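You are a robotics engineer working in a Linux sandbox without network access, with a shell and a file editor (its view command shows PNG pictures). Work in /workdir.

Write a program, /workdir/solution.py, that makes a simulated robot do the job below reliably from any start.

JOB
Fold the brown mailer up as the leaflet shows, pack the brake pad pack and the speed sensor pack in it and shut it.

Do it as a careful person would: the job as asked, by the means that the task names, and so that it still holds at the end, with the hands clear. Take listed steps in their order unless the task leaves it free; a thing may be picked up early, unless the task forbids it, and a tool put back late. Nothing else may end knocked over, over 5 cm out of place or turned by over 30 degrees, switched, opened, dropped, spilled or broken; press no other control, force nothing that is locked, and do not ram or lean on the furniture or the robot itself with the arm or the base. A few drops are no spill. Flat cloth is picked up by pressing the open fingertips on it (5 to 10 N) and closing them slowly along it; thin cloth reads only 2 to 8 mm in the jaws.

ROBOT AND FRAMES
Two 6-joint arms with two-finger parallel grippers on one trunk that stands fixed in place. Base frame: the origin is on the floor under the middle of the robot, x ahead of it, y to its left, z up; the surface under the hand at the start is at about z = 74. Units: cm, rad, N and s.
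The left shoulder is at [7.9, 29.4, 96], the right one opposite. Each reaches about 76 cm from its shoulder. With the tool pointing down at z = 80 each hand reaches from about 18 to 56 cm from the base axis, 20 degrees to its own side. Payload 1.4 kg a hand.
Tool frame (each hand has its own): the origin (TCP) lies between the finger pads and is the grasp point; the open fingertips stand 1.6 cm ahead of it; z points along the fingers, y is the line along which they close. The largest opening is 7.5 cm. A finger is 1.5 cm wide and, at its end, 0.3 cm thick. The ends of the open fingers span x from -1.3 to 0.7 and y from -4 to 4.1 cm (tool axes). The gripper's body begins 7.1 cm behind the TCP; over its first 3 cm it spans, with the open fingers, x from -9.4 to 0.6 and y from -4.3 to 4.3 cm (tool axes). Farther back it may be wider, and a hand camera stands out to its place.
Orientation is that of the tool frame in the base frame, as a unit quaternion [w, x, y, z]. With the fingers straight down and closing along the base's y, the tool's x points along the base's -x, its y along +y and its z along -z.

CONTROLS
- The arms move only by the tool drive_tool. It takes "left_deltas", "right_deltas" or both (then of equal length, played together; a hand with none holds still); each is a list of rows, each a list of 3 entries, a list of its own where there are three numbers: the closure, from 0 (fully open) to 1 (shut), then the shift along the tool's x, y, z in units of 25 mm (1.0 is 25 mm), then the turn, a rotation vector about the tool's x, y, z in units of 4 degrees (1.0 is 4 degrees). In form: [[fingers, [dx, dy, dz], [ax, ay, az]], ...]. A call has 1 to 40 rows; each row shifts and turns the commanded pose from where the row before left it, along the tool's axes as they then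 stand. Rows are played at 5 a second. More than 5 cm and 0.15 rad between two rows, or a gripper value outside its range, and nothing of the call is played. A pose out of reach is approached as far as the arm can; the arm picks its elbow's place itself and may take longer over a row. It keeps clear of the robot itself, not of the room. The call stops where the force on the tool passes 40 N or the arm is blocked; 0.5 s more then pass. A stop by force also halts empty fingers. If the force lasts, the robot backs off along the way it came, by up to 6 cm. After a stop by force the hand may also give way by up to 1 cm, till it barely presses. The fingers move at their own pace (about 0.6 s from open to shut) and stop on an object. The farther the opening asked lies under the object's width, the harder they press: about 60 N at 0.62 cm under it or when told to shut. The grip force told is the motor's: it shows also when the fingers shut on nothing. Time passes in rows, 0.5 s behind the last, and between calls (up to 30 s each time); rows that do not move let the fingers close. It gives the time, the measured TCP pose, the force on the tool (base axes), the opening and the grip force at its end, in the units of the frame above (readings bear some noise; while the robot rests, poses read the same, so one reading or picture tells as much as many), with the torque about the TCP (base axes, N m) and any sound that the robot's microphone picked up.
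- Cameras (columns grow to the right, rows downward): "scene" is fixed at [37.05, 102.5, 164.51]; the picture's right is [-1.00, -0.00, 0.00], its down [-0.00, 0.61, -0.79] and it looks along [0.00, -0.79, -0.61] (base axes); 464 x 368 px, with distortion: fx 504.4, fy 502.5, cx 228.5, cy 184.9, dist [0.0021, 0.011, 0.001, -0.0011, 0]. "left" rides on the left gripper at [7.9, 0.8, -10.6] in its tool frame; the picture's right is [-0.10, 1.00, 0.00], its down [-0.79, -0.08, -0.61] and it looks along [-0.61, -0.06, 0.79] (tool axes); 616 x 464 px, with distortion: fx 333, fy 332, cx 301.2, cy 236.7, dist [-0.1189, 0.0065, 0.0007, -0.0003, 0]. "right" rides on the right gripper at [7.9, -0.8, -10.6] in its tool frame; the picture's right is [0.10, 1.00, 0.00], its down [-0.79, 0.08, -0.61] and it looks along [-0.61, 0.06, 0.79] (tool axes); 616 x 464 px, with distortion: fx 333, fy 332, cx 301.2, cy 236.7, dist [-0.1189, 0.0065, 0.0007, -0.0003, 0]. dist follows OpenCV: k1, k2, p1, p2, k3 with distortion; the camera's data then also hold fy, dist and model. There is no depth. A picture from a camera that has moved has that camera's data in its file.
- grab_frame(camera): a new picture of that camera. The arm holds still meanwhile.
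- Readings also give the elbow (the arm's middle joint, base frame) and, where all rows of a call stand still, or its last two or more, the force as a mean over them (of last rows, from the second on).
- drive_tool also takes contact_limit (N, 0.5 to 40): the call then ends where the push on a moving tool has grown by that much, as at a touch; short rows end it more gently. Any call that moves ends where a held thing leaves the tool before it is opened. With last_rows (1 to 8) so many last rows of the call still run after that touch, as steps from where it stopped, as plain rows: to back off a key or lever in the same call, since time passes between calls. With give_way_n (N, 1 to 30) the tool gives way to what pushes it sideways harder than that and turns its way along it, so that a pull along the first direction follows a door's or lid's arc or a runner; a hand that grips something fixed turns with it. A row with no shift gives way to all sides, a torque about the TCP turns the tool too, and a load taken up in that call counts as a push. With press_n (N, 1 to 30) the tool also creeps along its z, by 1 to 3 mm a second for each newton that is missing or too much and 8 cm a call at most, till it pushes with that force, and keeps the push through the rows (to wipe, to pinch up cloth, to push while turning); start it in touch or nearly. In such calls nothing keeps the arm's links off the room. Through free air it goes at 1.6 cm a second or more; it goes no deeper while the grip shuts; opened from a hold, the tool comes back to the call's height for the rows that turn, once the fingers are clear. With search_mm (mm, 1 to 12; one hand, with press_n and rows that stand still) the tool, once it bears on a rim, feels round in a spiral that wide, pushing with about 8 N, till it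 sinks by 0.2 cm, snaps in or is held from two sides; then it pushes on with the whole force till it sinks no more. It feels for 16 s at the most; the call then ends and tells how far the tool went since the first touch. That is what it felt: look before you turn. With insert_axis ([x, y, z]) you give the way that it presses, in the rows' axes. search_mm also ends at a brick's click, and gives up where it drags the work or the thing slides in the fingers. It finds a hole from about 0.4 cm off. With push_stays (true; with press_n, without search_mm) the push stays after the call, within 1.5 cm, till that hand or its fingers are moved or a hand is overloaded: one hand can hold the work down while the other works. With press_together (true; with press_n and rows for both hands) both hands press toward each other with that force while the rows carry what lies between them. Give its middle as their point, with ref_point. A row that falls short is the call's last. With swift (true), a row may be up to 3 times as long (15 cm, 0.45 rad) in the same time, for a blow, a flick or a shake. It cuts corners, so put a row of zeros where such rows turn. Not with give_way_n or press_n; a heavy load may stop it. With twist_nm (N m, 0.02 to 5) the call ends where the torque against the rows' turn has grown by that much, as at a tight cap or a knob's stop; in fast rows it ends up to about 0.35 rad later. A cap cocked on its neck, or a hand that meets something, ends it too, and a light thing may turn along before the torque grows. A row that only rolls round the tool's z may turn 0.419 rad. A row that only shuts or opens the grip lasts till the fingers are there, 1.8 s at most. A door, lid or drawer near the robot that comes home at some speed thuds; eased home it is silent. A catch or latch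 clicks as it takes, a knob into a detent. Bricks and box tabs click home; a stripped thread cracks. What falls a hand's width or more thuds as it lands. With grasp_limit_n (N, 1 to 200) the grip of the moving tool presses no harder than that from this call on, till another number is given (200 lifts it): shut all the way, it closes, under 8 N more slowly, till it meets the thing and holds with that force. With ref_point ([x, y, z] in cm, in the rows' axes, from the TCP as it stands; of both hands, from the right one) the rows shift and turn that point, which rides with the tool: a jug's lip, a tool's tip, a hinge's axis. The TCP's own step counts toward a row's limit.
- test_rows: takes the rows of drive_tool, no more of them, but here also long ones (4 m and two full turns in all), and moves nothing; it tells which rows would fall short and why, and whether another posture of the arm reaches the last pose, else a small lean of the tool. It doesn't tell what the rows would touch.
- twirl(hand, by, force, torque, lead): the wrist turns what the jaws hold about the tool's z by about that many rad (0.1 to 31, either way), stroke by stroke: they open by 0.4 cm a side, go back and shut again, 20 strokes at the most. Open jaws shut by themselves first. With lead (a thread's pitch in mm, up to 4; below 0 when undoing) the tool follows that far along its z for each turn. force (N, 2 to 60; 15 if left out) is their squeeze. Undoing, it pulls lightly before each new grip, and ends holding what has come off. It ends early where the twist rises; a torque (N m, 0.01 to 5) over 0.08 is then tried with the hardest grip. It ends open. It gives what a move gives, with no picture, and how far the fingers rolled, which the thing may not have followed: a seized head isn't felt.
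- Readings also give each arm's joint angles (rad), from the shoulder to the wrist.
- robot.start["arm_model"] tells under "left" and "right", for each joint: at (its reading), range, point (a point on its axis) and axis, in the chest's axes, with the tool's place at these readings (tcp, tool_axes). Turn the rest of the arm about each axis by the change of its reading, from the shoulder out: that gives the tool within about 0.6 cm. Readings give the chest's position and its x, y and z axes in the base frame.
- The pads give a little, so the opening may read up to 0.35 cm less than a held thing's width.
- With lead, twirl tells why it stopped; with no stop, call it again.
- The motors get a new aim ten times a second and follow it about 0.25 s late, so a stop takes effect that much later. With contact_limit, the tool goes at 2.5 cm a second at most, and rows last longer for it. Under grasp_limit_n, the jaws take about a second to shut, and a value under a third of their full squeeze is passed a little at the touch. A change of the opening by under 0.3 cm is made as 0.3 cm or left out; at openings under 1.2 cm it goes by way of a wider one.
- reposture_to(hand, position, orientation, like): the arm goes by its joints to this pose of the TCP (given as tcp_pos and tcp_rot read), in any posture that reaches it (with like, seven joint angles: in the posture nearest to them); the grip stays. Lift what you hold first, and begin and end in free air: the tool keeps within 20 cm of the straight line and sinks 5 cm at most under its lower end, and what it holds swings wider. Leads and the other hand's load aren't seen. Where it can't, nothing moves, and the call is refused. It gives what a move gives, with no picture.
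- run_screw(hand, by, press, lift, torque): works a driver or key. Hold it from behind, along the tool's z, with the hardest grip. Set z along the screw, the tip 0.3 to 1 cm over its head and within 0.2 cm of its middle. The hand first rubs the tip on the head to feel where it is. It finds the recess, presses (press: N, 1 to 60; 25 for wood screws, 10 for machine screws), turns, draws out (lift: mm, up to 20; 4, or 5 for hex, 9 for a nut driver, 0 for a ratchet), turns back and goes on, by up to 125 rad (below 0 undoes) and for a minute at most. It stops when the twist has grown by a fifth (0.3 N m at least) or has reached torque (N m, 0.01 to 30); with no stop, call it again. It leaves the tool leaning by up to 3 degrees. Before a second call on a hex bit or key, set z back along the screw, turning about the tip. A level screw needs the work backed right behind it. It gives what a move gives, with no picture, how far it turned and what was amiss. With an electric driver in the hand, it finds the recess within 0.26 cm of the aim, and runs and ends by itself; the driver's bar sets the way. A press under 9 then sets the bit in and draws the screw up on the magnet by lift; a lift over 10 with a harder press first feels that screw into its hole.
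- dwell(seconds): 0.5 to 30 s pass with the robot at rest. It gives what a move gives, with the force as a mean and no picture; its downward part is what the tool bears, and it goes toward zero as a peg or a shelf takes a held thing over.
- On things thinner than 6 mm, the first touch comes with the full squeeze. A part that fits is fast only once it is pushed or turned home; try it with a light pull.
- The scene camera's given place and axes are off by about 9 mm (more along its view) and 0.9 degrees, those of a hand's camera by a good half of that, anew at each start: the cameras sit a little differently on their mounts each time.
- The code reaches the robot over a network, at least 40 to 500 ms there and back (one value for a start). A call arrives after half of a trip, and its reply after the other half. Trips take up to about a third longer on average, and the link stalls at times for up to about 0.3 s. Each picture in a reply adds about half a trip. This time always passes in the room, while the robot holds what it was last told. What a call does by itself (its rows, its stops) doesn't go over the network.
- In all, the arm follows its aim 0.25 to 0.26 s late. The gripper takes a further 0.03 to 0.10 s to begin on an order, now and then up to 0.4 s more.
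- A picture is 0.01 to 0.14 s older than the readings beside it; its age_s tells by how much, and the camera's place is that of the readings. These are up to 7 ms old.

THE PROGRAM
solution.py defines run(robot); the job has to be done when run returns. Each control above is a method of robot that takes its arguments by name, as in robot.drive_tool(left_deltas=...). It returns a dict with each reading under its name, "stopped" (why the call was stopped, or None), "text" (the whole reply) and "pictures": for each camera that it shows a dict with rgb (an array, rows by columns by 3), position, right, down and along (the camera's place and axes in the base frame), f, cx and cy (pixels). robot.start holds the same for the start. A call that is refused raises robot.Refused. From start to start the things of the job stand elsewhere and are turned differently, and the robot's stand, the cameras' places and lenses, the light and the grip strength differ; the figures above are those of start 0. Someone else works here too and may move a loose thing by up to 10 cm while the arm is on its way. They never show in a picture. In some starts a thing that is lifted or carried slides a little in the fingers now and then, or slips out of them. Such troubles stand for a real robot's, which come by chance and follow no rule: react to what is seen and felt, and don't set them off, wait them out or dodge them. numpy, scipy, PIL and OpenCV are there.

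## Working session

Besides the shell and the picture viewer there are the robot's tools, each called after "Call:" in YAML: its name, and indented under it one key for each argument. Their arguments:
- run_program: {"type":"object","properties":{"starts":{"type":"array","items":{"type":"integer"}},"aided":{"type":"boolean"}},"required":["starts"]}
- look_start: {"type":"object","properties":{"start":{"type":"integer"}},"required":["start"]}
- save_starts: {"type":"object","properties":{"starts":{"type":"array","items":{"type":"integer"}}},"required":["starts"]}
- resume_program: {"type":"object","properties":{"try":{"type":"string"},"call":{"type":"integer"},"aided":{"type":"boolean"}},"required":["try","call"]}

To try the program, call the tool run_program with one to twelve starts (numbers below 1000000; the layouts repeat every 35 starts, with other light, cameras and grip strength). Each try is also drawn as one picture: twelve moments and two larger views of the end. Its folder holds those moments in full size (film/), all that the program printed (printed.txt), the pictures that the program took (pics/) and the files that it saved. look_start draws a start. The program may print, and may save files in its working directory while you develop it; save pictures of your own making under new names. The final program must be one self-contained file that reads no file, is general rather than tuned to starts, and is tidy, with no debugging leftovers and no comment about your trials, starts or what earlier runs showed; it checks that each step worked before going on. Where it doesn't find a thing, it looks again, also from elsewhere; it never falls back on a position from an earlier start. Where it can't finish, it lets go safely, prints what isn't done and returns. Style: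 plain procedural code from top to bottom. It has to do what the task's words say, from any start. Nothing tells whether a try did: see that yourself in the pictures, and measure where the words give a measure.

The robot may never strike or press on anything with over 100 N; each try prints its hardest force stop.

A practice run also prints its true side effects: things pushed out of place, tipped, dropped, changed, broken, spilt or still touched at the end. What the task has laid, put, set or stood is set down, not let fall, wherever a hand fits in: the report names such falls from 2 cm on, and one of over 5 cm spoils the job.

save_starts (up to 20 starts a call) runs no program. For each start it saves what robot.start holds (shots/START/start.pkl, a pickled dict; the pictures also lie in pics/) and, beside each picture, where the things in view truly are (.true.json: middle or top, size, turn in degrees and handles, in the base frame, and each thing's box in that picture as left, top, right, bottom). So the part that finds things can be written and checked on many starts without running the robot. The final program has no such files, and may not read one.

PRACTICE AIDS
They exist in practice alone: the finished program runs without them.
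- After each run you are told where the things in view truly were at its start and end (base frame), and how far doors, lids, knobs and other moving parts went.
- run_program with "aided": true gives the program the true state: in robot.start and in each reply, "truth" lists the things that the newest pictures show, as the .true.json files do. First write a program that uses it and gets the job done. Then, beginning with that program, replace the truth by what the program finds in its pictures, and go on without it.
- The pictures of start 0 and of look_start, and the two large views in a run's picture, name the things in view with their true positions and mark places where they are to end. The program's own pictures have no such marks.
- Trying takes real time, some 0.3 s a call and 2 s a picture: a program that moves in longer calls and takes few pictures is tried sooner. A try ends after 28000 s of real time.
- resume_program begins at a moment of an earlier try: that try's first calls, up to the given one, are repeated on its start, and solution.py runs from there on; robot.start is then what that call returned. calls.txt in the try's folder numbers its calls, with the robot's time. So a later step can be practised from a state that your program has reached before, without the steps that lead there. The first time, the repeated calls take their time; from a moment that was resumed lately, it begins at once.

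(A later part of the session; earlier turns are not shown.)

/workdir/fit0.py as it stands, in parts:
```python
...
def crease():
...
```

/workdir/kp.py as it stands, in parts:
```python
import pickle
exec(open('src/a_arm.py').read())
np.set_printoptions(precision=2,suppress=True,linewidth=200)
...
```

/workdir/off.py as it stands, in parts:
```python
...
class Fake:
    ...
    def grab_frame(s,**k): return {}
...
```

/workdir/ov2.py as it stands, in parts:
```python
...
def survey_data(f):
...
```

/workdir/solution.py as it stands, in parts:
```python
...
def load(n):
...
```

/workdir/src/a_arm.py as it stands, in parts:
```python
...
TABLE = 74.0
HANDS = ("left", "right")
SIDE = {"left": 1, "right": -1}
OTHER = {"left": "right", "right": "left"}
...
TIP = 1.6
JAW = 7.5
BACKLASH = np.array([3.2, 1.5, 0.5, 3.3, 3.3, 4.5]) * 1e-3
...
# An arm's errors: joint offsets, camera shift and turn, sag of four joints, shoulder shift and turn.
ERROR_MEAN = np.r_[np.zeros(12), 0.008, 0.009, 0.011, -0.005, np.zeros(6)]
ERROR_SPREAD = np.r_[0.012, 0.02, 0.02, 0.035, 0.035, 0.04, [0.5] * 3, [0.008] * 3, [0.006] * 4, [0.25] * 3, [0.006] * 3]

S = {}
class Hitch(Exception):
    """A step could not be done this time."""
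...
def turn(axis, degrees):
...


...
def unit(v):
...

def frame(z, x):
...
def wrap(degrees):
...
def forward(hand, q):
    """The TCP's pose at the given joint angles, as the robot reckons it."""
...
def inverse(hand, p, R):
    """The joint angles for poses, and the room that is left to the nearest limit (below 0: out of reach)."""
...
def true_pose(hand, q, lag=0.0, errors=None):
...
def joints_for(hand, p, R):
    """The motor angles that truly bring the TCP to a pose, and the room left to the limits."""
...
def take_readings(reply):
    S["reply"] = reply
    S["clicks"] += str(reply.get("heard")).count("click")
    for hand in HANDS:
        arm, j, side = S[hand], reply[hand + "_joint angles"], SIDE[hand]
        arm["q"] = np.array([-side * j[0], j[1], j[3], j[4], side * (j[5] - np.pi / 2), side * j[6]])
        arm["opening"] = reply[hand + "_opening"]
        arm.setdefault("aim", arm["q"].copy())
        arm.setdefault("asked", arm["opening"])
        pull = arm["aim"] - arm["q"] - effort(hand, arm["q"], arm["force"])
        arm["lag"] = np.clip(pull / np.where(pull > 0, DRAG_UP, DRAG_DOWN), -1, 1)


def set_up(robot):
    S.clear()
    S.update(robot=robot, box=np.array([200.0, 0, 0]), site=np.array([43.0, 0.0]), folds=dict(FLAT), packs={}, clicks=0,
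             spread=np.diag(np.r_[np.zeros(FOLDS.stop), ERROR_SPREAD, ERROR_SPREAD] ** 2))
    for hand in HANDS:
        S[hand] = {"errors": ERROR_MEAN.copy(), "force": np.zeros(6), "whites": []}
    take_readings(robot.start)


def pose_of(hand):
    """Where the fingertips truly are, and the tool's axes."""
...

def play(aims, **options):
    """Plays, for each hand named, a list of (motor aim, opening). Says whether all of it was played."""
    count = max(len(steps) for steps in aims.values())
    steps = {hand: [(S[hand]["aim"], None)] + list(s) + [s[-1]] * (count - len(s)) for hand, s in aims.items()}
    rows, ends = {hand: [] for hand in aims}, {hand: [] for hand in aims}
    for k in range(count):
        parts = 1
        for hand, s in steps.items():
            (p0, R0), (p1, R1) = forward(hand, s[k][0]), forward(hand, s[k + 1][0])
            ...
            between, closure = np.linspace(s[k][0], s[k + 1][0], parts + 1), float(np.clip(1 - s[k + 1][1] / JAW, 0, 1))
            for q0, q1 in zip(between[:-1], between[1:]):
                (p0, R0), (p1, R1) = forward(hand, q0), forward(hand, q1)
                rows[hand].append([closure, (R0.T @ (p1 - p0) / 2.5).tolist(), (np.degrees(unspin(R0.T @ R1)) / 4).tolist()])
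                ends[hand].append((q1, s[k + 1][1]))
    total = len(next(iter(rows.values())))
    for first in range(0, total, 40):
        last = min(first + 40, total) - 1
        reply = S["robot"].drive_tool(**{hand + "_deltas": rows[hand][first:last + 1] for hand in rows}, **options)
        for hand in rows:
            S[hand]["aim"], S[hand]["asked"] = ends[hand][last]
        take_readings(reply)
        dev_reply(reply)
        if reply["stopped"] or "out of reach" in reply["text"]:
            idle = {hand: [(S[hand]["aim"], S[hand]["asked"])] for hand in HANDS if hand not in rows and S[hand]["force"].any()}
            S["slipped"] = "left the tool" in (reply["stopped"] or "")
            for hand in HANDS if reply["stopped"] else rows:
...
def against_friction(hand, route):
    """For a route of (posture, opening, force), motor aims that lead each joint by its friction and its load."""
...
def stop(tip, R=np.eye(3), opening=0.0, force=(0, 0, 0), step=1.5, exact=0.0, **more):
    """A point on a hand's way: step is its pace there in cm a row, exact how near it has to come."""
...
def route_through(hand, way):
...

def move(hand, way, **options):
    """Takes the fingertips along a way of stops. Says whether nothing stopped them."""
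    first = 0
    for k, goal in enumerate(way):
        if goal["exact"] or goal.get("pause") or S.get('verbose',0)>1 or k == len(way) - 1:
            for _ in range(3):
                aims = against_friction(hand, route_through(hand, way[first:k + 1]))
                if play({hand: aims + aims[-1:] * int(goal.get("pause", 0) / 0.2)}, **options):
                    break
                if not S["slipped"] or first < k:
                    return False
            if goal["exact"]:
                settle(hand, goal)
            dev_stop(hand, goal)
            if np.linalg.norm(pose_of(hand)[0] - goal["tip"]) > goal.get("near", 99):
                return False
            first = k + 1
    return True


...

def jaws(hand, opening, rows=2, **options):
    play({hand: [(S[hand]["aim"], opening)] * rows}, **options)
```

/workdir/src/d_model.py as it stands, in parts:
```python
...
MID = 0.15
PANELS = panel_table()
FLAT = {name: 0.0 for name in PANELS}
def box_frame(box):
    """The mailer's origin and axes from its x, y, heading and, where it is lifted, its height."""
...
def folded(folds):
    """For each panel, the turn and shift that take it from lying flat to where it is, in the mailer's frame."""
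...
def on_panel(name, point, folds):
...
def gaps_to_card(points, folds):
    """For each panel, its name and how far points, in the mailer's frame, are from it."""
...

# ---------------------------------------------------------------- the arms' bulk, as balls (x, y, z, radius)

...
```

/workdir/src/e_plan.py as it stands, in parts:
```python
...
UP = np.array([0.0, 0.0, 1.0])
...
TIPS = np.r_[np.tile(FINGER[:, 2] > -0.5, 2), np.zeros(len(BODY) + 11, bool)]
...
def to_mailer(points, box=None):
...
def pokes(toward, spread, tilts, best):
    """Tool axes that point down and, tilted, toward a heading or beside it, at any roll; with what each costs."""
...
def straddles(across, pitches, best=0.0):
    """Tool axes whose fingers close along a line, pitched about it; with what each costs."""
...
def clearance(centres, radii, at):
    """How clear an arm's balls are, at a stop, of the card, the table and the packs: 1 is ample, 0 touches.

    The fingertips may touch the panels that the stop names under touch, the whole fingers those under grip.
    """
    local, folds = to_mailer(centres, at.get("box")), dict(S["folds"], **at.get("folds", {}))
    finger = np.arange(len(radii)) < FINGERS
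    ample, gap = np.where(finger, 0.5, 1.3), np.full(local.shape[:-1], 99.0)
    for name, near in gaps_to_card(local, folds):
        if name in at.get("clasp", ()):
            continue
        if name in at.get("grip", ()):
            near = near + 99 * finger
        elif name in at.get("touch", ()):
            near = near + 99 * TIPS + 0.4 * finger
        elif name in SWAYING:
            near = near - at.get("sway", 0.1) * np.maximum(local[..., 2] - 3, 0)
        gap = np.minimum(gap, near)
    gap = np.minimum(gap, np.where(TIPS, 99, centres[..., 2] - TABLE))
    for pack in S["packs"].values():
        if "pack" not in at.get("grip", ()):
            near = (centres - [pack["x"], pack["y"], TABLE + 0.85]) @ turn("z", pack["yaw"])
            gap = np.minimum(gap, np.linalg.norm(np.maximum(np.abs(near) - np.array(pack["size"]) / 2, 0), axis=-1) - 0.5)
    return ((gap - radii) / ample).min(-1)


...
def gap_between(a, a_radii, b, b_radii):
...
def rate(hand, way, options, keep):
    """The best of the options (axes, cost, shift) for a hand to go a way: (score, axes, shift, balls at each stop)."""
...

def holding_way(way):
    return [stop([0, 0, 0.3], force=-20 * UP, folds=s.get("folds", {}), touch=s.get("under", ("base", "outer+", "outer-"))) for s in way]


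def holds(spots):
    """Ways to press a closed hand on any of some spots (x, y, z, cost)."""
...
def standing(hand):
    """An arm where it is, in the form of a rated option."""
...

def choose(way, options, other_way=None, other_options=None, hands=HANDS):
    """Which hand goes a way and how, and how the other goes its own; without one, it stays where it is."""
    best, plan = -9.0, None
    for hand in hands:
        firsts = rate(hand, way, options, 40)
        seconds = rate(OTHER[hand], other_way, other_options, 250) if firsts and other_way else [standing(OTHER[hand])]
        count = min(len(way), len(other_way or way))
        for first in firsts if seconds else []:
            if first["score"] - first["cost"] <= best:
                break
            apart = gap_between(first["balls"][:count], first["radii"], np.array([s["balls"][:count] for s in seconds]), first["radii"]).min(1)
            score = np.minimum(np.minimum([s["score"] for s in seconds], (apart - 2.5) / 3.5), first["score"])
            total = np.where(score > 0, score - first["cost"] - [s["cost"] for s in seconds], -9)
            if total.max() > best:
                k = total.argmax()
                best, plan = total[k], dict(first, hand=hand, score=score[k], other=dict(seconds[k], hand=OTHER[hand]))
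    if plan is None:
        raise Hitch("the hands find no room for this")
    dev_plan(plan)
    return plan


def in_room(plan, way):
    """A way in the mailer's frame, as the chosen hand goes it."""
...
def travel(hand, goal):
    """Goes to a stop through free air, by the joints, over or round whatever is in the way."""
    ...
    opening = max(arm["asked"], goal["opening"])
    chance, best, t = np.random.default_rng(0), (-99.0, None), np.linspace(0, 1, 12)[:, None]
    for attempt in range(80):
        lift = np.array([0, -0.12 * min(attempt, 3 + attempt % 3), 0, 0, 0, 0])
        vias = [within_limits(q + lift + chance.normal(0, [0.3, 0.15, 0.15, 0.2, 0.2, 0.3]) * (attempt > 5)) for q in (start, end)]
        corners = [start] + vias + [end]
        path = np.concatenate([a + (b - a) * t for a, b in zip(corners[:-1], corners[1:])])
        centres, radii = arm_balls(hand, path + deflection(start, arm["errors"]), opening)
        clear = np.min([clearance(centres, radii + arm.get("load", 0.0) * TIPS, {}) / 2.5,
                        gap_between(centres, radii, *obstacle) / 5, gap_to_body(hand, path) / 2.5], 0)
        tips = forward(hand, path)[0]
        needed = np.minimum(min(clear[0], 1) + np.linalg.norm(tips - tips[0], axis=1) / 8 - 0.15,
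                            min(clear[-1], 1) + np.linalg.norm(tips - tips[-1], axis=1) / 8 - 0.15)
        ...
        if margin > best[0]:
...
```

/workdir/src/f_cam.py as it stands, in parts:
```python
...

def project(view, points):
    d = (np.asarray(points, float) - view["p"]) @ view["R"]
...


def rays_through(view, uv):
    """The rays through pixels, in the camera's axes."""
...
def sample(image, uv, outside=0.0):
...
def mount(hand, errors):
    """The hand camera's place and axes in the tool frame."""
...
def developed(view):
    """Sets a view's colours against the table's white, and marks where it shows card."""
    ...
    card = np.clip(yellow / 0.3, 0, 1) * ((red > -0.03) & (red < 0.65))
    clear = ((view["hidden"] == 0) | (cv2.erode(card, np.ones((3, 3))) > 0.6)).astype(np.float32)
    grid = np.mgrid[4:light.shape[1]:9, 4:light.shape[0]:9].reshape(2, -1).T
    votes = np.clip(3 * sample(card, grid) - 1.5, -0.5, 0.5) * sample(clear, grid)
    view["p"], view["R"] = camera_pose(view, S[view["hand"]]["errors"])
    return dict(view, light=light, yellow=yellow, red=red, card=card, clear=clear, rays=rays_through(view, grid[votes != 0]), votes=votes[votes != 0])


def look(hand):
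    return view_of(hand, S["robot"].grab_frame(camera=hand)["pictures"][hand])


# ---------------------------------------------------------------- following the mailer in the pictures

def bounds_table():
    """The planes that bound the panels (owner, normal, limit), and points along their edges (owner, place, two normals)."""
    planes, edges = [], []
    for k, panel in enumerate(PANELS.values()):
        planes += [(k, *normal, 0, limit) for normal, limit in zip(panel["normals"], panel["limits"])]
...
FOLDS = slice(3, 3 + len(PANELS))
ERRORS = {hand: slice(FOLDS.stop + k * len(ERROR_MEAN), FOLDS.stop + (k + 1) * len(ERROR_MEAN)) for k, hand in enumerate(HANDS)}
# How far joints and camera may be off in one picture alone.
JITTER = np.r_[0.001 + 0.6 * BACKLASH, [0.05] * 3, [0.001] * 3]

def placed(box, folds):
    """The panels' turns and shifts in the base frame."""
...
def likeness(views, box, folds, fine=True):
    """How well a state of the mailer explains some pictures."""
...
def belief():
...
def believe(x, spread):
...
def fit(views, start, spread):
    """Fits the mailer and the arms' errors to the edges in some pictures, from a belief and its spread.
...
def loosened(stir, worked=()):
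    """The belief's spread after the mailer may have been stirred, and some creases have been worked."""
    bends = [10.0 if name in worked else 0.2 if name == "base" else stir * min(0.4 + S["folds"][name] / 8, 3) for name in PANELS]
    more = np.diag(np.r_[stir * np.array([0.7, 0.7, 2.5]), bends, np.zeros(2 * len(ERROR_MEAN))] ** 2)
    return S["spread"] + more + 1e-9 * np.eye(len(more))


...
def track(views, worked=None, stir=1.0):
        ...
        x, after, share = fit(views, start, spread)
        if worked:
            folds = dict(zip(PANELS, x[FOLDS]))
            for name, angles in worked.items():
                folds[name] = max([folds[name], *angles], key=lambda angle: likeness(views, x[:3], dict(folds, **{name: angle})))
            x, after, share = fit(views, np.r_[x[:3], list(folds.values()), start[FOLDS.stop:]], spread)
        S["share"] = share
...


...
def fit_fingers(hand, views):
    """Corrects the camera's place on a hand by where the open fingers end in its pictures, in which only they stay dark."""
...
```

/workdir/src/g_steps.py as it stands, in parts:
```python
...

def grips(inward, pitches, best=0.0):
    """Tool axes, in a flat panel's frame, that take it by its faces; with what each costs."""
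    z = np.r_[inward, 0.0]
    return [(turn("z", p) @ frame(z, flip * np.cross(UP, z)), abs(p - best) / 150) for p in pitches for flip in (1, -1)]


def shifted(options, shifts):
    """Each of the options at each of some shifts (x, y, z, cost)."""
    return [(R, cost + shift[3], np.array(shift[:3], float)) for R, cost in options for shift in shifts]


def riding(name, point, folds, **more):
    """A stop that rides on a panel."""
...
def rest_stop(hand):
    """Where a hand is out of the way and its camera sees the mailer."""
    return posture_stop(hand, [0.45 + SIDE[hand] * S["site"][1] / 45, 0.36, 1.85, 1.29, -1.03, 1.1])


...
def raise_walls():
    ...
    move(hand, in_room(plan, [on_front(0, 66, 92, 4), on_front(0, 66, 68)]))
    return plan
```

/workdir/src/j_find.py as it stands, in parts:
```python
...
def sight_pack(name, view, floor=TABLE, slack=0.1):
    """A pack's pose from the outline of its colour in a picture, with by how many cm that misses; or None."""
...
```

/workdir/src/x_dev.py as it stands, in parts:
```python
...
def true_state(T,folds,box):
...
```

View /workdir/v/a.png

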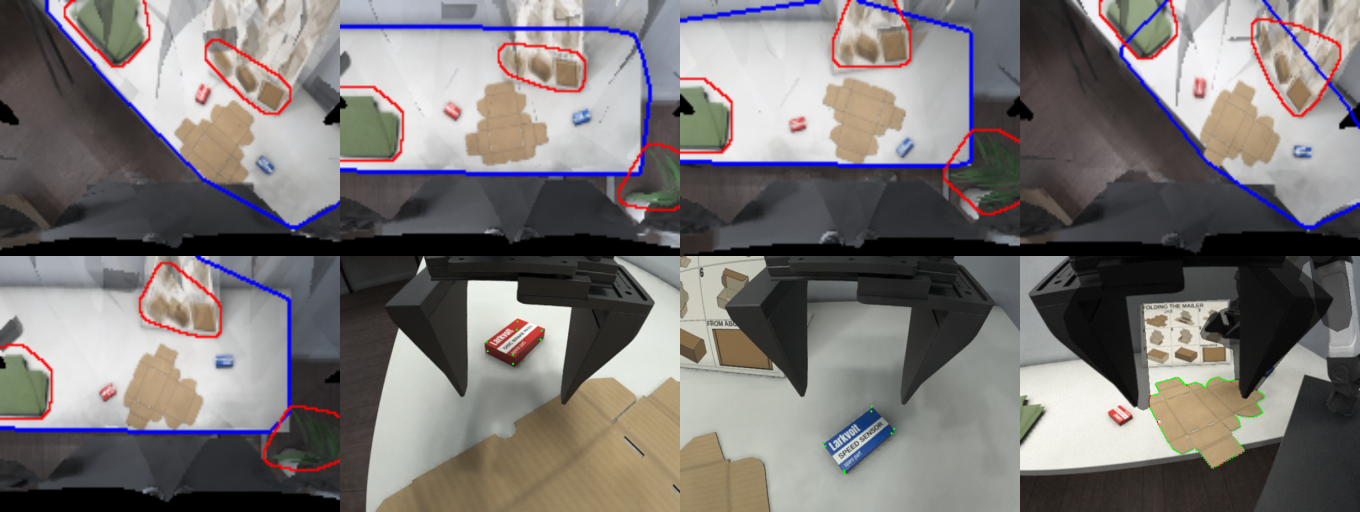

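```bash
cd /workdir; cat > t.py <<'E'
exec(open('ov2.py').read())
for f in sorted(glob.glob('runs/0[67]*/survey.pkl')):
    n,T,views=survey_data(f)
    print(n,[ (forward(v['hand'],v['q'])[1].T@(v['raw']['picture']['position']-forward(v['hand'],v['q'])[0])).round(2).tolist() for v in views[10:]], views[14]['q'],views[14]['lag'])
    tb,_,e=true_state(T,FLAT,np.r_[T['base']['centre'][:2],T['base']['yaw']])
    S['box']=tb
    x,sp,share=fit(views,belief(),loosened(0.02)); believe(x,sp)
    for h in HANDS: fit_fingers(h,[v for v in views[:12] if v['hand']==h])
    print('  ',share,*[((S[h]['errors']-ERROR_MEAN)/ERROR_SPREAD).round(1) for h in HANDS],sep='\n   ')
    views=[developed(v) for v in views]; S['inside']=np.ones(GRID.shape[:2])
    for name,v in zip([k for k in T if k.endswith('pack')],views[14:]):
        t=T[name]; s=sight_pack(name,v)
        print('   ',name,np.array([s['x'],s['y'],s['z']])-np.array(t['centre'])+[0,0,.85],'%.0f'%((s['yaw']-t['yaw']+90)%180-90),s['size'][2],'%.2f'%s['miss'])
E
python3 t.py; grep -c . runs/070_start4/printed.txt
```

```text
7 [[8.06, -0.82, -10.73], [8.08, -0.8, -10.68], [7.91, 0.72, -10.55], [7.93, -0.79, -10.83], [7.96, -0.9, -10.85], [7.87, -0.94, -10.63]] [ 0.24  1.28  0.29  1.44 -0.    0.01] [ 1.    0.75 -1.    1.   -1.    0.76]
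  
   0.9504373177842566
   [ 0.  -0.2 -0.4  1.4  0.4 -0.6 -1.6 -0.5  2.3 -0.1  0.3 -0.3 -0.1 -0.   0.3  0.8  1.9 -0.5  0.2  0.6 -1.6  0. ]
   [ 0.3 -0.2 -0.4  1.1 -0.4 -0.1 -0.3  0.2 -0.6  0.3  0.2 -0.2  0.4 -0.   0.6  0.6  3.4  0.2 -0.4  0.3 -1.7  0.1]
    brake pad pack [ 0.15  0.08 -0.2 ] -1 1.7 0.32
    speed sensor pack [ 0.13 -0.24 -0.11] -1 1.7 0.26
17 [[8.04, -0.77, -10.66], [8.08, -0.77, -10.66], [7.98, 0.77, -10.61], [7.92, -0.77, -10.77], [7.86, 0.82, -10.63], [8.0, -0.95, -10.64]] [ 0.03  0.84  0.98  1.34 -0.   -0.01] [-1.    1.   -0.56 -0.89  1.   -0.76]
  
   0.9518072289156626
   [ 0.9 -0.9 -0.4 -1.  -0.9  0.7  1.3 -0.4 -0.8 -0.1 -0.4 -0.6  0.6 -0.1 -0.5  0.1 -3.2  0.8  0.   0.4 -0.3  0.4]
   [ 0.2 -0.3 -0.2 -0.2 -0.8  0.2 -0.2  1.1  0.7  0.6  0.2 -0.1  0.4 -0.  -0.4  0.7 -0.3  1.6  0.3 -0.5 -1.3  0.1]
    brake pad pack [ 0.18 -0.12 -0.1 ] 1 1.7 0.25
    speed sensor pack [ 0.19  0.22 -0.11] -1 1.7 0.24
2 [[7.84, -0.7, -10.63], [7.87, -0.75, -10.68], [7.93, 0.83, -10.65], [8.0, -0.73, -10.61], [8.0, 0.81, -10.58], [7.93, -0.73, -10.66]] [-0.05  0.59  1.41  1.11  0.01 -0.  ] [-0.19  0.83 -0.56 -0.99  0.79 -1.  ]
  
   0.9597215315763302
   [ 0.3 -0.7 -0.2 -0.3 -0.2 -0.   2.  -0.5  1.7  0.8 -0.4  0.3  0.4 -0.1  0.1 -0.4 -1.  -0.2 -0.3  0.4 -0.7  0.2]
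   [-0.3 -0.4  0.   0.4  0.3  1.1  0.8 -0.5  0.2 -0.2 -0.9 -0.5  0.2 -0.1 -0.1  0.6  2.1  0.6 -0.1 -0.2 -2.2 -0.2]
    brake pad pack [ 0.17 -0.07 -0.1 ] 0 1.7 0.24
    speed sensor pack [ 0.33  0.17 -0.14] -1 1.7 0.28
4 [[7.84, -0.77, -10.6], [7.81, -0.76, -10.67], [7.91, 0.79, -10.62], [8.07, -0.74, -10.61], [8.37, -0.77, -9.65], [7.98, -0.74, -10.67]] [ 0.43  1.29  0.39  1.31 -0.    0.01] [ 0.37  1.   -1.    1.   -1.    0.71]
  
   0.8689419795221843
   [ 0.4 -0.3 -0.1  0.5  0.   0.6 -1.8 -0.7  2.4  0.4 -0.2 -0.6  0.  -0.1 -0.4  0.1  1.1  0.6  0.3 -0.3 -1.5  0.2]
   [-0.2 -0.4  0.5  1.2  0.2 -0.3 -0.4 -0.1  0.6 -0.5  0.2  0.3  0.3  0.3  0.7  0.4  5.6 -0.5 -0.4 -0.1 -2.5 -0.1]
    brake pad pack [4.03 2.48 0.3 ] -1 1.7 0.32
    speed sensor pack [-0.03 -0.27 -0.13] -1 1.7 0.27
9 [[7.96, -0.7, -10.65], [7.96, -0.66, -10.68], [7.93, 0.82, -10.6], [7.93, -0.83, -10.61], [7.96, 0.8, -10.6], [8.06, -0.75, -10.7]] [ 0.09  0.39  1.74  1.    0.   -0.01] [-1.    0.77 -0.85 -0.95  1.   -0.71]
  
   0.9379225568531039
   [ 0.1 -0.5 -0.1 -0.4 -0.1 -0.1  0.3 -0.2 -0.6  0.1 -0.  -0.   0.4 -0.1 -0.4  0.1 -0.7  0.3  0.2 -0.6 -0.8  0.1]
   [-1.1 -0.1 -0.2  0.7  1.  -2.4 -0.1  0.   1.5  1.   0.1  0.2  1.  -0.1 -0.2  1.   2.1 -1.8 -0.2 -0.1 -2.5 -0.6]
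    brake pad pack [ 0.26  0.02 -0.11] -0 1.7 0.26
    speed sensor pack [ 0.44 -0.06 -0.13] -1 1.7 0.23
0
```

```bash
cd /workdir; mkdir -p old/src_070; cp src/* old/src_070/; python3 - <<'E'
s=open('src/a_arm.py').read()
s=s.replace('''0.008, 0.009, 0.011, -0.005, np.zeros(6)]''','''0.008, 0.009, 0.011, -0.005, 0, 0, 0, 0, -0.008, 0]''')
s=s.replace('''[0.006] * 4, [0.25] * 3, [0.006] * 3]''','''[0.006] * 4, 0.6, 0.4, 0.25, [0.006] * 3]''')
s=s.replace('''    S.update(robot=robot, box=np.array([200.0, 0, 0]), site=np.array([43.0, 0.0]), folds=dict(FLAT), packs={}, clicks=0,
             spread=np.diag(np.r_[np.zeros(FOLDS.stop), ERROR_SPREAD, ERROR_SPREAD] ** 2))''','''    S.update(robot=robot, box=np.array([200.0, 0, 0]), home=np.array([43.0, 0, -90]), folds=dict(FLAT), packs={}, packed={}, clicks=0,
             inside=np.full(GRID.shape[:2], 99.0), apart=np.full(GRID.shape[:2], 99.0),
             spread=np.diag(np.r_[np.zeros(FOLDS.stop), ERROR_SPREAD, ERROR_SPREAD] ** 2))''')
s=s.replace('''"force": np.zeros(6), "whites": []}''','''"force": np.zeros(6), "load": 0.0, "whites": []}''')
s=s.replace('''        arm["opening"] = reply[hand + "_opening"]
''','''        arm["opening"], arm["squeeze"] = reply[hand + "_opening"], reply[hand + "_finger_force"]
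''')
s=s.replace('''def jaws(hand, opening, rows=2, **options):
    play({hand: [(S[hand]["aim"], opening)] * rows}, **options)''','''def jaws(hand, opening, rows=2):
    play({hand: [(S[hand]["aim"], opening)] * rows})


def wait(seconds):
    take_readings(S["robot"].dwell(seconds=seconds))''')
s=s.replace('def play(aims, **options)','def play(aims)').replace(' for hand in rows}, **options)',' for hand in rows})').replace('def move(hand, way, **options)','def move(hand, way)').replace('/ 0.2)}, **options)','/ 0.2)})')
open('src/a_arm.py','w').write(s)

s=open('src/d_model.py').read()
s=s.replace('''# ---------------------------------------------------------------- the arms' bulk''','''# ---------------------------------------------------------------- the table, as a map with one cell a centimetre

GRID = np.stack(np.meshgrid(np.arange(-20, 105.0), np.arange(-90, 91.0), TABLE, indexing="ij"), -1)[:, :, 0]


def cell(points):
    cells = np.clip(np.round(np.asarray(points)[..., :2] - GRID[0, 0, :2]), 0, np.array(GRID.shape[:2]) - 1).astype(int)
    return cells[..., 0], cells[..., 1]


def gap_to_things(points):
    """How far points are from the things that are no part of the job; these are low or lean away."""
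    return S["apart"][cell(points)] + 0.45 * (points[..., 2] - TABLE)


def distance_out(mask):
    """How far each cell is outside a region; below 0 within it."""
    mask = mask.astype(np.uint8)
    return np.clip(cv2.distanceTransform(1 - mask, cv2.DIST_L2, 5) - cv2.distanceTransform(mask, cv2.DIST_L2, 5), -99, 99)


def largest(mask):
    _, labels, stats, _ = cv2.connectedComponentsWithStats(mask.astype(np.uint8))
    return labels == 1 + stats[1:, 4].argmax() if mask.any() else mask > 0


def hull_of(mask):
    hull = np.zeros(mask.shape, np.uint8)
    if mask.any():
        cv2.fillConvexPoly(hull, cv2.convexHull(np.argwhere(mask)[:, ::-1].astype(np.int32)), 1)
    return hull > 0


def opened(mask, size):
    return cv2.morphologyEx(mask.astype(np.uint8), cv2.MORPH_OPEN, np.ones((size, size))) > 0


def grown(mask, size):
    return cv2.dilate(mask.astype(np.uint8), np.ones((size, size))) > 0


# ---------------------------------------------------------------- the arms' bulk''')
open('src/d_model.py','w').write(s)

s=open('src/e_plan.py').read()
s=s.replace('''    gap = np.minimum(gap, np.where(TIPS, 99, centres[..., 2] - TABLE))
    for pack in S["packs"].values():
        if "pack" not in at.get("grip", ()):
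            near = (centres - [pack["x"], pack["y"], TABLE + 0.85]) @ turn("z", pack["yaw"])
            gap = np.minimum(gap, np.linalg.norm(np.maximum(np.abs(near) - np.array(pack["size"]) / 2, 0), axis=-1) - 0.5)
''','''    gap = np.min([gap, np.where(TIPS, 99, centres[..., 2] - TABLE), gap_to_things(centres)], 0)
    for name, pack in S["packs"].items():
        if name not in at.get("grip", ()):
            near = (centres - pack["at"]) @ turn("z", pack["yaw"]) - [0, 0, pack["size"][2] / 2]
            gap = np.minimum(gap, np.linalg.norm(np.maximum(np.abs(near) - pack["size"] / 2, 0), axis=-1) - 0.5)
''')
s=s.replace('arm.get("load", 0.0)','arm["load"]')
s=s.replace('''def choose(way, options, other_way=None, other_options=None, hands=HANDS):
    """Which hand goes a way and how, and how the other goes its own; without one, it stays where it is."""''','''def best_plan(way, options, other_way=None, other_options=None, hands=HANDS):
    """Which hand goes a way and how, and how the other goes its own (without one, it stays where it is); or None."""''')
s=s.replace('''    if plan is None:
        raise Hitch("the hands find no room for this")
    dev_plan(plan)
    return plan
''','''    return plan


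def choose(*ways, **hands):
    plan = best_plan(*ways, **hands)
    if plan is None:
        raise Hitch("the hands find no room for this")
    dev_plan(plan)
    return plan
''')
s=s.replace('''def holding_way(way):''','''def grips(inward, pitches, best=0.0):
    """Tool axes, in a flat panel's frame, that take it by its faces; with what each costs."""
    z = np.r_[inward, 0.0]
    return [(turn("z", p) @ frame(z, flip * np.cross(UP, z)), abs(p - best) / 150) for p in pitches for flip in (1, -1)]


def shifted(options, shifts):
    """Each of the options at each of some shifts (x, y, z, cost)."""
    return [(R, cost + shift[3], np.array(shift[:3], float)) for R, cost in options for shift in shifts]


def holding_way(way):''')
open('src/e_plan.py','w').write(s)

s=open('src/f_cam.py').read()
s=s.replace('''def look(hand):
    return view_of(hand, S["robot"].grab_frame(camera=hand)["pictures"][hand])
''','''def look(hand):
    """A view from a hand's camera, once its arm is at rest."""
    for _ in range(3):
        picture = S["robot"].grab_frame(camera=hand)["pictures"][hand]
        p, R = forward(hand, S[hand]["q"])
        if np.linalg.norm(picture["position"] - p - R @ mount(hand, ERROR_MEAN)[0]) < 0.45:
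            break
        wait(0.6)
    return view_of(hand, picture)
''')
s=s.replace('''    clear = ((view["hidden"] == 0) | (cv2.erode(card, np.ones((3, 3))) > 0.6)).astype(np.float32)
''','''    paints = {BRAKE: opened((red - yellow > 0.33) & (light > -1.8), 2), SENSOR: opened((yellow < -0.25) & (red < -0.1), 2)}
    hidden = np.any([view["hidden"]] + [hull_of(largest(grown(paint, 7))) | grown(paint, 7) for paint in paints.values()], 0)
    clear = (~hidden | (cv2.erode(card, np.ones((3, 3))) > 0.6)).astype(np.float32)
''')
s=s.replace('''    return dict(view, light=light, yellow=yellow, red=red, card=card, clear=clear, rays=rays_through(view, grid[votes != 0]), votes=votes[votes != 0])''','''    return dict(view, light=light, yellow=yellow, red=red, card=card, paints=paints, clear=clear,
                rays=rays_through(view, grid[votes != 0]), votes=votes[votes != 0])''')
s=s.replace('''def project(view''','''BRAKE, SENSOR = "brake pad pack", "speed sensor pack"
PACKS = {BRAKE: np.array([7.5, 4.8, 1.7]), SENSOR: np.array([8.5, 4.5, 1.7])}


def project(view''',1)
s=s.replace('''    bends = [10.0 if name in worked else 0.2 if name == "base" else stir * min(0.4 + S["folds"][name] / 8, 3) for name in PANELS]
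    more = np.diag(np.r_[stir * np.array([0.7, 0.7, 2.5]), bends, np.zeros(2 * len(ERROR_MEAN))] ** 2)
    return S["spread"] + more + 1e-9 * np.eye(len(more))''','''    bends = [0.2 if name == "base" else stir * min(0.4 + S["folds"][name] / 8, 3) for name in PANELS]
    spread = S["spread"] + np.diag(np.r_[stir * np.array([0.7, 0.7, 2.5]), bends, DRIFT, DRIFT] ** 2)
    for creases in worked:
        together = 10.0 * np.isin(list(PANELS), creases)
        spread[FOLDS, FOLDS] += np.outer(together, together)
    return spread''')
s=s.replace('''# How far joints and camera may be off in one picture alone.
JITTER = np.r_[0.001 + 0.6 * BACKLASH, [0.05] * 3, [0.001] * 3]''','''# How far joints and camera may be off in one picture alone, and how far an arm's errors may change between two looks.
JITTER = np.r_[0.001 + 0.5 * BACKLASH, [0.03] * 3, [0.0005] * 3]
DRIFT = np.r_[[0.0015] * 6, [0.0001] * 10, [0.05] * 3, [0.0001] * 3]''')
s=s.replace('''            for name, angles in worked.items():
                folds[name] = max([folds[name], *angles], key=lambda angle: likeness(views, x[:3], dict(folds, **{name: angle})))
''','''            for creases, angles in worked.items():
                trials = [folds] + [dict(folds, **{name: angle for name in np.atleast_1d(creases).tolist()}) for angle in angles]
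                folds = max(trials, key=lambda trial: likeness(views, x[:3], trial))
''')
s=s.replace("        if worked:\n            folds","        if any(len(angles) for angles in worked.values()):\n            folds")
open('src/f_cam.py','w').write(s)
E
rm src/g_steps.py src/h_more.py src/i_lid.py src/j_find.py
cat > src/g_hands.py <<'E'


# ---------------------------------------------------------------- what every step needs

ALL = tuple(PANELS)
MARK = {1: "+", -1: "-"}


def posture_stop(hand, q):
    """The stop of an open hand at a posture that is given for the left arm, and mirrored for the right."""
    p, R = true_pose(hand, np.array(q) * [SIDE[hand], 1, 1, 1, SIDE[hand], SIDE[hand]])
    return stop(p + TIP * R[:, 2], R, JAW)


def withdraw(hands=HANDS):
    """Takes hands to where they are out of the way and their cameras see the mailer."""
    for hand in hands:
        rest = posture_stop(hand, [0.45 + SIDE[hand] * np.clip(S["box"][1], -25, 25) / 45, 0.36, 1.85, 1.29, -1.03, 1.1])
        if np.linalg.norm(pose_of(hand)[0] - rest["tip"]) > 4:
            travel(hand, rest)


def free_hands():
    return [hand for hand in HANDS if np.linalg.norm(S[hand]["force"]) < 3]


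def observe(worked=None, stir=1.0):
    """Brings the belief up to date with a picture from each hand that bears no load. Says whether they fit."""
    return track([look(hand) for hand in free_hands()], worked, stir)


def views_round(count):
    """Views of the mailer from postures that differ as much as they can."""
    views = []
    for hand in HANDS:
        withdraw([OTHER[hand]])
        options = [(R, 0, -15 * R[:, 2]) for R, _ in pokes([1, 0], range(0, 360, 30), (0, 25, 50), 0)]
        way, taken = [stop([0, 2, 4], opening=JAW)], [S[hand]["q"]]
        plans, other = rate(hand, way, options, 999), standing(OTHER[hand])
        goals = [in_room(plan, way)[0] for plan in plans
                 if plan["score"] > 0.9 and gap_between(plan["balls"], plan["radii"], other["balls"], plan["radii"])[0] > 6]
        postures = np.array([inverse(hand, goal["tip"], goal["R"])[0] for goal in goals])
        for _ in range(count if goals else 0):
            k = np.linalg.norm((postures[:, None] - taken) * [2, 2, 2, 1, 1, 0.4], axis=2).min(1).argmax()
            taken.append(postures[k])
            travel(hand, goals[k])
            views.append(look(hand))
    withdraw()
    return views


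def go(plan, way):
    if not move(plan["hand"], in_room(plan, way)):
        raise Hitch("the %s hand was held up" % plan["hand"])


def approach(plan, first):
    """The chosen hand comes to a stop and makes sure from there where the mailer is."""
    travel(plan["hand"], in_room(plan, [first])[0])
    before = S["box"].copy()
    if not observe(stir=0.5) or np.abs((S["box"] - before) * [1, 1, 0.3]).max() > 2.5:
        raise Hitch("the mailer is not where it was")


def follow(plan, way):
    approach(plan, way[0])
    go(plan, way[1:])


def press(plan, force):
    """Sets a closed hand on its spot and keeps it pressing there."""
    follow(plan, [stop([0, 0, 4]), stop([0, 0, 1.1], exact=0.25), stop([0, 0, 0.3], step=0.3), stop([0, 0, 0.3], force=-force * UP)])


def let_go(hand, opening=0.0):
    """Takes the load off a hand, opens it if asked, and draws it back along its fingers or upward."""
    tip, R = pose_of(hand)
    move(hand, [stop(tip, R, S[hand]["asked"])])
    if opening:
        jaws(hand, opening, 3)
    away = -R[:, 2] if opening else unit(UP - R[:, 2])
    for back in (6.5, 4, 2):
        if joints_for(hand, tip + back * away - TIP * R[:, 2], R)[1] > 0:
            return move(hand, [stop(tip + back * away, R, S[hand]["asked"], step=2)])


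def hands_off():
    """Sets down what is carried, and lets go of everything."""
    S.pop("hold", None)
    for hand in sorted(HANDS, key=lambda hand: np.linalg.norm(S[hand]["force"])):
        tip, R = pose_of(hand)
        if S[hand]["load"] and S[hand]["squeeze"] > 8:
            for height in np.arange(tip[2] - 1, TABLE, -1):
                lower = stop([*tip[:2], height], R, S[hand]["asked"], step=0.5, near=1.2)
                if joints_for(hand, lower["tip"] - TIP * R[:, 2], R)[1] < 0 or not move(hand, [lower]):
                    break
        S[hand]["load"] = 0.0
        if tip[2] < TABLE + 22:
            let_go(hand, np.clip(S[hand]["asked"] + 1.4, 3, JAW))


def take_stock(worked):
    """Looks at what a step has done, if need be from other sides."""
    withdraw(free_hands())
    if not observe(worked):
        hands_off()
        anywhere = {name: range(0, 121, 8) for name in ALL[1:]}
        if not track(views_round(3), {**worked, **anywhere}, 2.0):
            raise Hitch("the mailer is not to be seen")


def achieve(what, done, step, worked=None, tries=4):
    """Repeats a step until the pictures show that it is done; worked names the creases that it bends."""
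    for _ in range(tries):
        if done():
            return
        try:
            step()
        except Hitch as hitch:
            print("%s: %s" % (what, hitch))
            hands_off()
        take_stock(worked or {})
        dev_step(what)
    if not done():
        raise Hitch("could not " + what)


def riding(name, point, folds, **more):
    """A stop that rides on a panel."""
    R, t = folded(dict(S["folds"], **folds))[name]
    return stop(R @ np.asarray(point, float) + t, R, folds=folds, **more)
E
cat > src/h_find.py <<'E'


# ---------------------------------------------------------------- finding things

def from_above(views):
    """Maps of the table's plane: light, yellow, red, card, and whether it was seen."""
    total = np.zeros((5,) + GRID.shape[:2])
    for view in views:
        uv, rays = project(view, GRID), GRID - view["p"]
        ahead = rays @ view["R"][:, 2] > 0.55 * np.linalg.norm(rays, axis=-1)
        weight = ahead * (sample(view["clear"], uv) > 0.99) * (40 / np.linalg.norm(rays, axis=-1)) ** 6
        total += weight * np.array([sample(view[layer], uv) for layer in ("light", "yellow", "red", "card")] + [1 + 0 * weight])
    return total / (total[4] + 1e-9)


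def look_round(headings):
    """Views from high up; each arm turns outward through some headings for as long as it sees the table go on."""
    def high(hand, heading, pitch):
        return posture_stop(hand, [heading, -0.2 * pitch, 1.68 - 0.6 * pitch, 1.46 - 0.2 * pitch, 0, 0])

    for hand in sorted(HANDS, key=lambda hand: SIDE[hand] * pose_of(hand)[0][1]):
        travel(hand, high(hand, headings[0], 0))
    views = []
    for hand in HANDS:
        for k, heading in enumerate(headings):
            ahead = ([6, 30] + np.outer(range(25, 50), [np.cos(heading), np.sin(heading)])) * [1, SIDE[hand]]
            light, _, _, _, seen = from_above(views)
            if k and np.mean(((light > -0.9) * seen)[cell(ahead)]) < 0.25:
                break
            for pitch in (0.36, 0) if k % 2 else (0, 0.36):
                travel(hand, high(hand, heading, pitch))
                views.append(look(hand))
    return [developed(view) for view in views]


def find_blank(views):
    """The pose at which the flat blank's shape covers the most card, and how well it matches there."""
    _, _, _, card, seen = from_above(views)
    votes, found = (np.clip(4 * card - 2, -1, 1) * seen).astype(np.float32), []
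    for heading in range(-180, 180, 4):
        shape = np.zeros((260, 260), np.float32)
        for panel in PANELS.values():
            corners = panel["corners"] @ turn("z", heading)[:2, :2].T
            cv2.fillPoly(shape, [(4 * corners[:, ::-1] + 130).astype(np.int32)], 1)
        shape = cv2.resize(shape, (65, 65), interpolation=cv2.INTER_AREA)
        match = cv2.filter2D(votes, -1, shape, borderType=cv2.BORDER_CONSTANT) / shape.sum()
        found.append((match.max(), *GRID.reshape(-1, 3)[match.argmax(), :2], heading))
    return np.array(max(found)[1:]), max(found)[0]


def map_table(views):
    """Notes how far each place is inside the table's edge, and how far from things that are no part of the job."""
    light, yellow, red, _, seen = from_above(views)
    blank = np.min([gap for _, gap in gaps_to_card(to_mailer(GRID), FLAT)], 0) < 2.5
    plain = (light > -0.5) & (seen > 0.5) & (np.hypot(yellow, red) < 0.09)
    S["inside"] = -distance_out(hull_of(largest(opened(plain | blank & (yellow > 0.2), 5))))
    foreign = opened(~blank & (yellow > 0.12) & (yellow > red), 2)
    count, labels = cv2.connectedComponents(grown(foreign, 13).astype(np.uint8))
    things = [hull_of(foreign & (labels == k)) for k in range(1, count) if foreign[labels == k].sum() > 40]
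    S["apart"] = distance_out(np.any(things + [0 * blank], 0)) - 4


def sight_pack(name, view, floor=TABLE, slack=0.1):
    """A pack's pose from the outline of its colour in a view, with by how many cm that misses."""
    pixels = np.argwhere(view["paints"][name])[:, ::-1]
    if len(pixels) < 40:
        return {"miss": 99}
    rays = rays_through(view, pixels) @ view["R"].T
    places = view["p"] + rays * ((floor + 1.5 - view["p"][2]) / np.minimum(rays[:, 2:], -0.01))
    near = (np.linalg.norm(places - view["p"], axis=1) < 90) & ((S["inside"][cell(places)] > -3) | (floor > TABLE))
    near &= near.any() and np.linalg.norm(places - np.median(places[near], 0), axis=1) < 9
    if near.sum() < 40:
        return {"miss": 99}
    ways = np.array([np.cos(np.arange(24) * np.pi / 12), np.sin(np.arange(24) * np.pi / 12)])
    extent, middle = (pixels[near] @ ways).max(0) - 0.4, places[near].mean(0)
    pixel, sights = np.linalg.norm(middle - view["p"]) / view["f"], []

    def misses(x, size):
        corners = (np.array(list(np.ndindex(2, 2, 2))) - [0.5, 0.5, 0]) * size @ turn("z", x[3]).T + x[:3]
        return np.r_[((project(view, corners) @ ways).max(0) - extent) * pixel, 0.2 * (x[2] - floor) / slack]

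    for size in (PACKS[name], PACKS[name][[0, 2, 1]]):
        for yaw in (0, 60, 120):
            best = least_squares(misses, [*middle[:2], floor, yaw], x_scale=[1, 1, 1, 15], max_nfev=15, args=(size,))
            sights.append({"at": best.x[:3], "yaw": best.x[3], "size": size, "miss": np.sqrt(np.mean(best.fun ** 2)) + pixel + 0.1 * (size[2] > 2)})
    return min(sights, key=lambda sight: sight["miss"])


def note_pack(name, views):
    """Notes where a pack lies, if one of some views shows it well; else it counts as lost."""
    sight = min([sight_pack(name, view) for view in views], key=lambda sight: sight["miss"])
    S["packs"].pop(name, None)
    if sight["miss"] < 0.8:
        S["packs"][name] = sight
    return name in S["packs"]


SWEEPS = ((-0.8, -0.05, 0.7), (-0.45, 0.3, 1.05, 1.8))


def survey():
    """Finds the blank, the table and the packs, and with the blank as a gauge the arms' errors."""
    views, unknown = [], S["spread"]
    for headings in SWEEPS:
        views += look_round(headings)
        S["box"], match = find_blank(views)
        S["spread"] = unknown
        if match > 0.35 and track(views, stir=2.5):
            for hand in HANDS:
                fit_fingers(hand, [view for view in views if view["hand"] == hand])
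            views = [developed(view) for view in views]
            map_table(views)
            if all([note_pack(name, views) for name in PACKS]):
                return
        S["box"] = np.array([200.0, 0, 0])
    raise Hitch("could not find the mailer and both packs")
E
cat > src/i_packs.py <<'E'


# ---------------------------------------------------------------- the packs

def at_pack(x, y, yaw, height, **more):
    """The stop of a hand over a pack that lies, in the mailer's frame, with its length along a heading."""
    return stop([x, y, 0.45 + height], turn("z", yaw - 90), sway=0.03, **more)


def pose_in_mailer(pack):
    return np.r_[to_mailer(pack["at"])[:2], pack["yaw"] - S["box"][2]]


def find_pack(name):
    """Makes sure that a pack's place is known, by looking from here or else from elsewhere."""
    if name in S["packs"] or note_pack(name, [look(hand) for hand in HANDS]) or note_pack(name, views_round(2)):
        return
    if not any(note_pack(name, look_round(headings)) for headings in SWEEPS):
        raise Hitch("the %s is not to be seen" % name)


def taking_way(name, pose, height):
    width, more = S["packs"][name]["size"][1], dict(grip=(name,), touch=("base",))
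    gape = min(width + 2.6, JAW)
    return [at_pack(*pose, 7, opening=gape), at_pack(*pose, 2.6, opening=gape, exact=0.25, **more),
            at_pack(*pose, 0.1, opening=gape, step=0.4, pause=0.2, near=1.1, **more), at_pack(*pose, 0.1, opening=width - 0.55, rows=4, pause=0.2, **more),
            at_pack(*pose, height, opening=width - 0.55, **more)]


def putting_way(name, pose, floor, height):
    width, more = PACKS[name][1] if name not in S["packs"] else S["packs"][name]["size"][1], dict(grip=(name,), touch=("base",))
    way = [at_pack(*pose, z, opening=width - 0.55, exact=0.25, **more) for z in (height, floor + 1.1)]
    way[1]["near"] = 1.2
    way.append(at_pack(*pose, floor, opening=width - 0.55, step=0.4, **more))
    return way + [at_pack(*pose, z, opening=width + 0.9, **more) for z in (floor, floor + 1, max(height, 8))]


def plan_carry(name, goals, height):
    """How a hand takes a pack to the first of some goals (x, y, heading, floor) that it can: (plan, turn, goal), or None."""
    start, options = pose_in_mailer(S["packs"][name]), straddles([1, 0, 0], range(-45, 46, 5))
    takes = [(half, taking_way(name, start + [0, 0, half], height)) for half in (0, 180)]
    takes = [(half, way) for half, way in takes if any(rate(hand, way, options, 1) for hand in HANDS)]
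    for goal in goals if takes else []:
        plans = [(best_plan(way + putting_way(name, goal[:3], goal[3], height), options), half, goal) for half, way in takes]
        plans = [plan for plan in plans if plan[0] and plan[0]["score"] > 0.15]
        if plans:
            return max(plans, key=lambda plan: plan[0]["score"] - plan[0]["cost"])


def carry_pack(name, plan, half, goal, height):
    """Takes a pack, as it is seen from above it, and sets it down, as it is seen in the hand."""
    hand, expected = plan["hand"], pose_in_mailer(S["packs"][name]) + [0, 0, half]
    dev_plan(plan)
    travel(hand, in_room(plan, taking_way(name, expected, height))[0])
    if not note_pack(name, [look(hand)]):
        raise Hitch("the pack is not where it was")
    change = pose_in_mailer(S["packs"][name]) - expected
    change[2] = wrap(2 * change[2]) / 2
    if np.abs(change * [1, 1, 0.2]).max() > 3:
        raise Hitch("the pack has moved")
    take, put = taking_way(name, expected + change, height), putting_way(name, goal[:3], goal[3], height)
    del S["packs"][name]
    go(plan, take[1:-1])
    if abs(S[hand]["opening"] - take[-1]["opening"] - 0.4) > 0.7 or S[hand]["squeeze"] < 8:
        raise Hitch("the fingers did not close on the pack")
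    S[hand]["load"] = 3.5
    go(plan, take[-1:])
    if height > 5:
        travel(hand, in_room(plan, put)[0])
        view = look(hand)
        track([view, look(OTHER[hand])])
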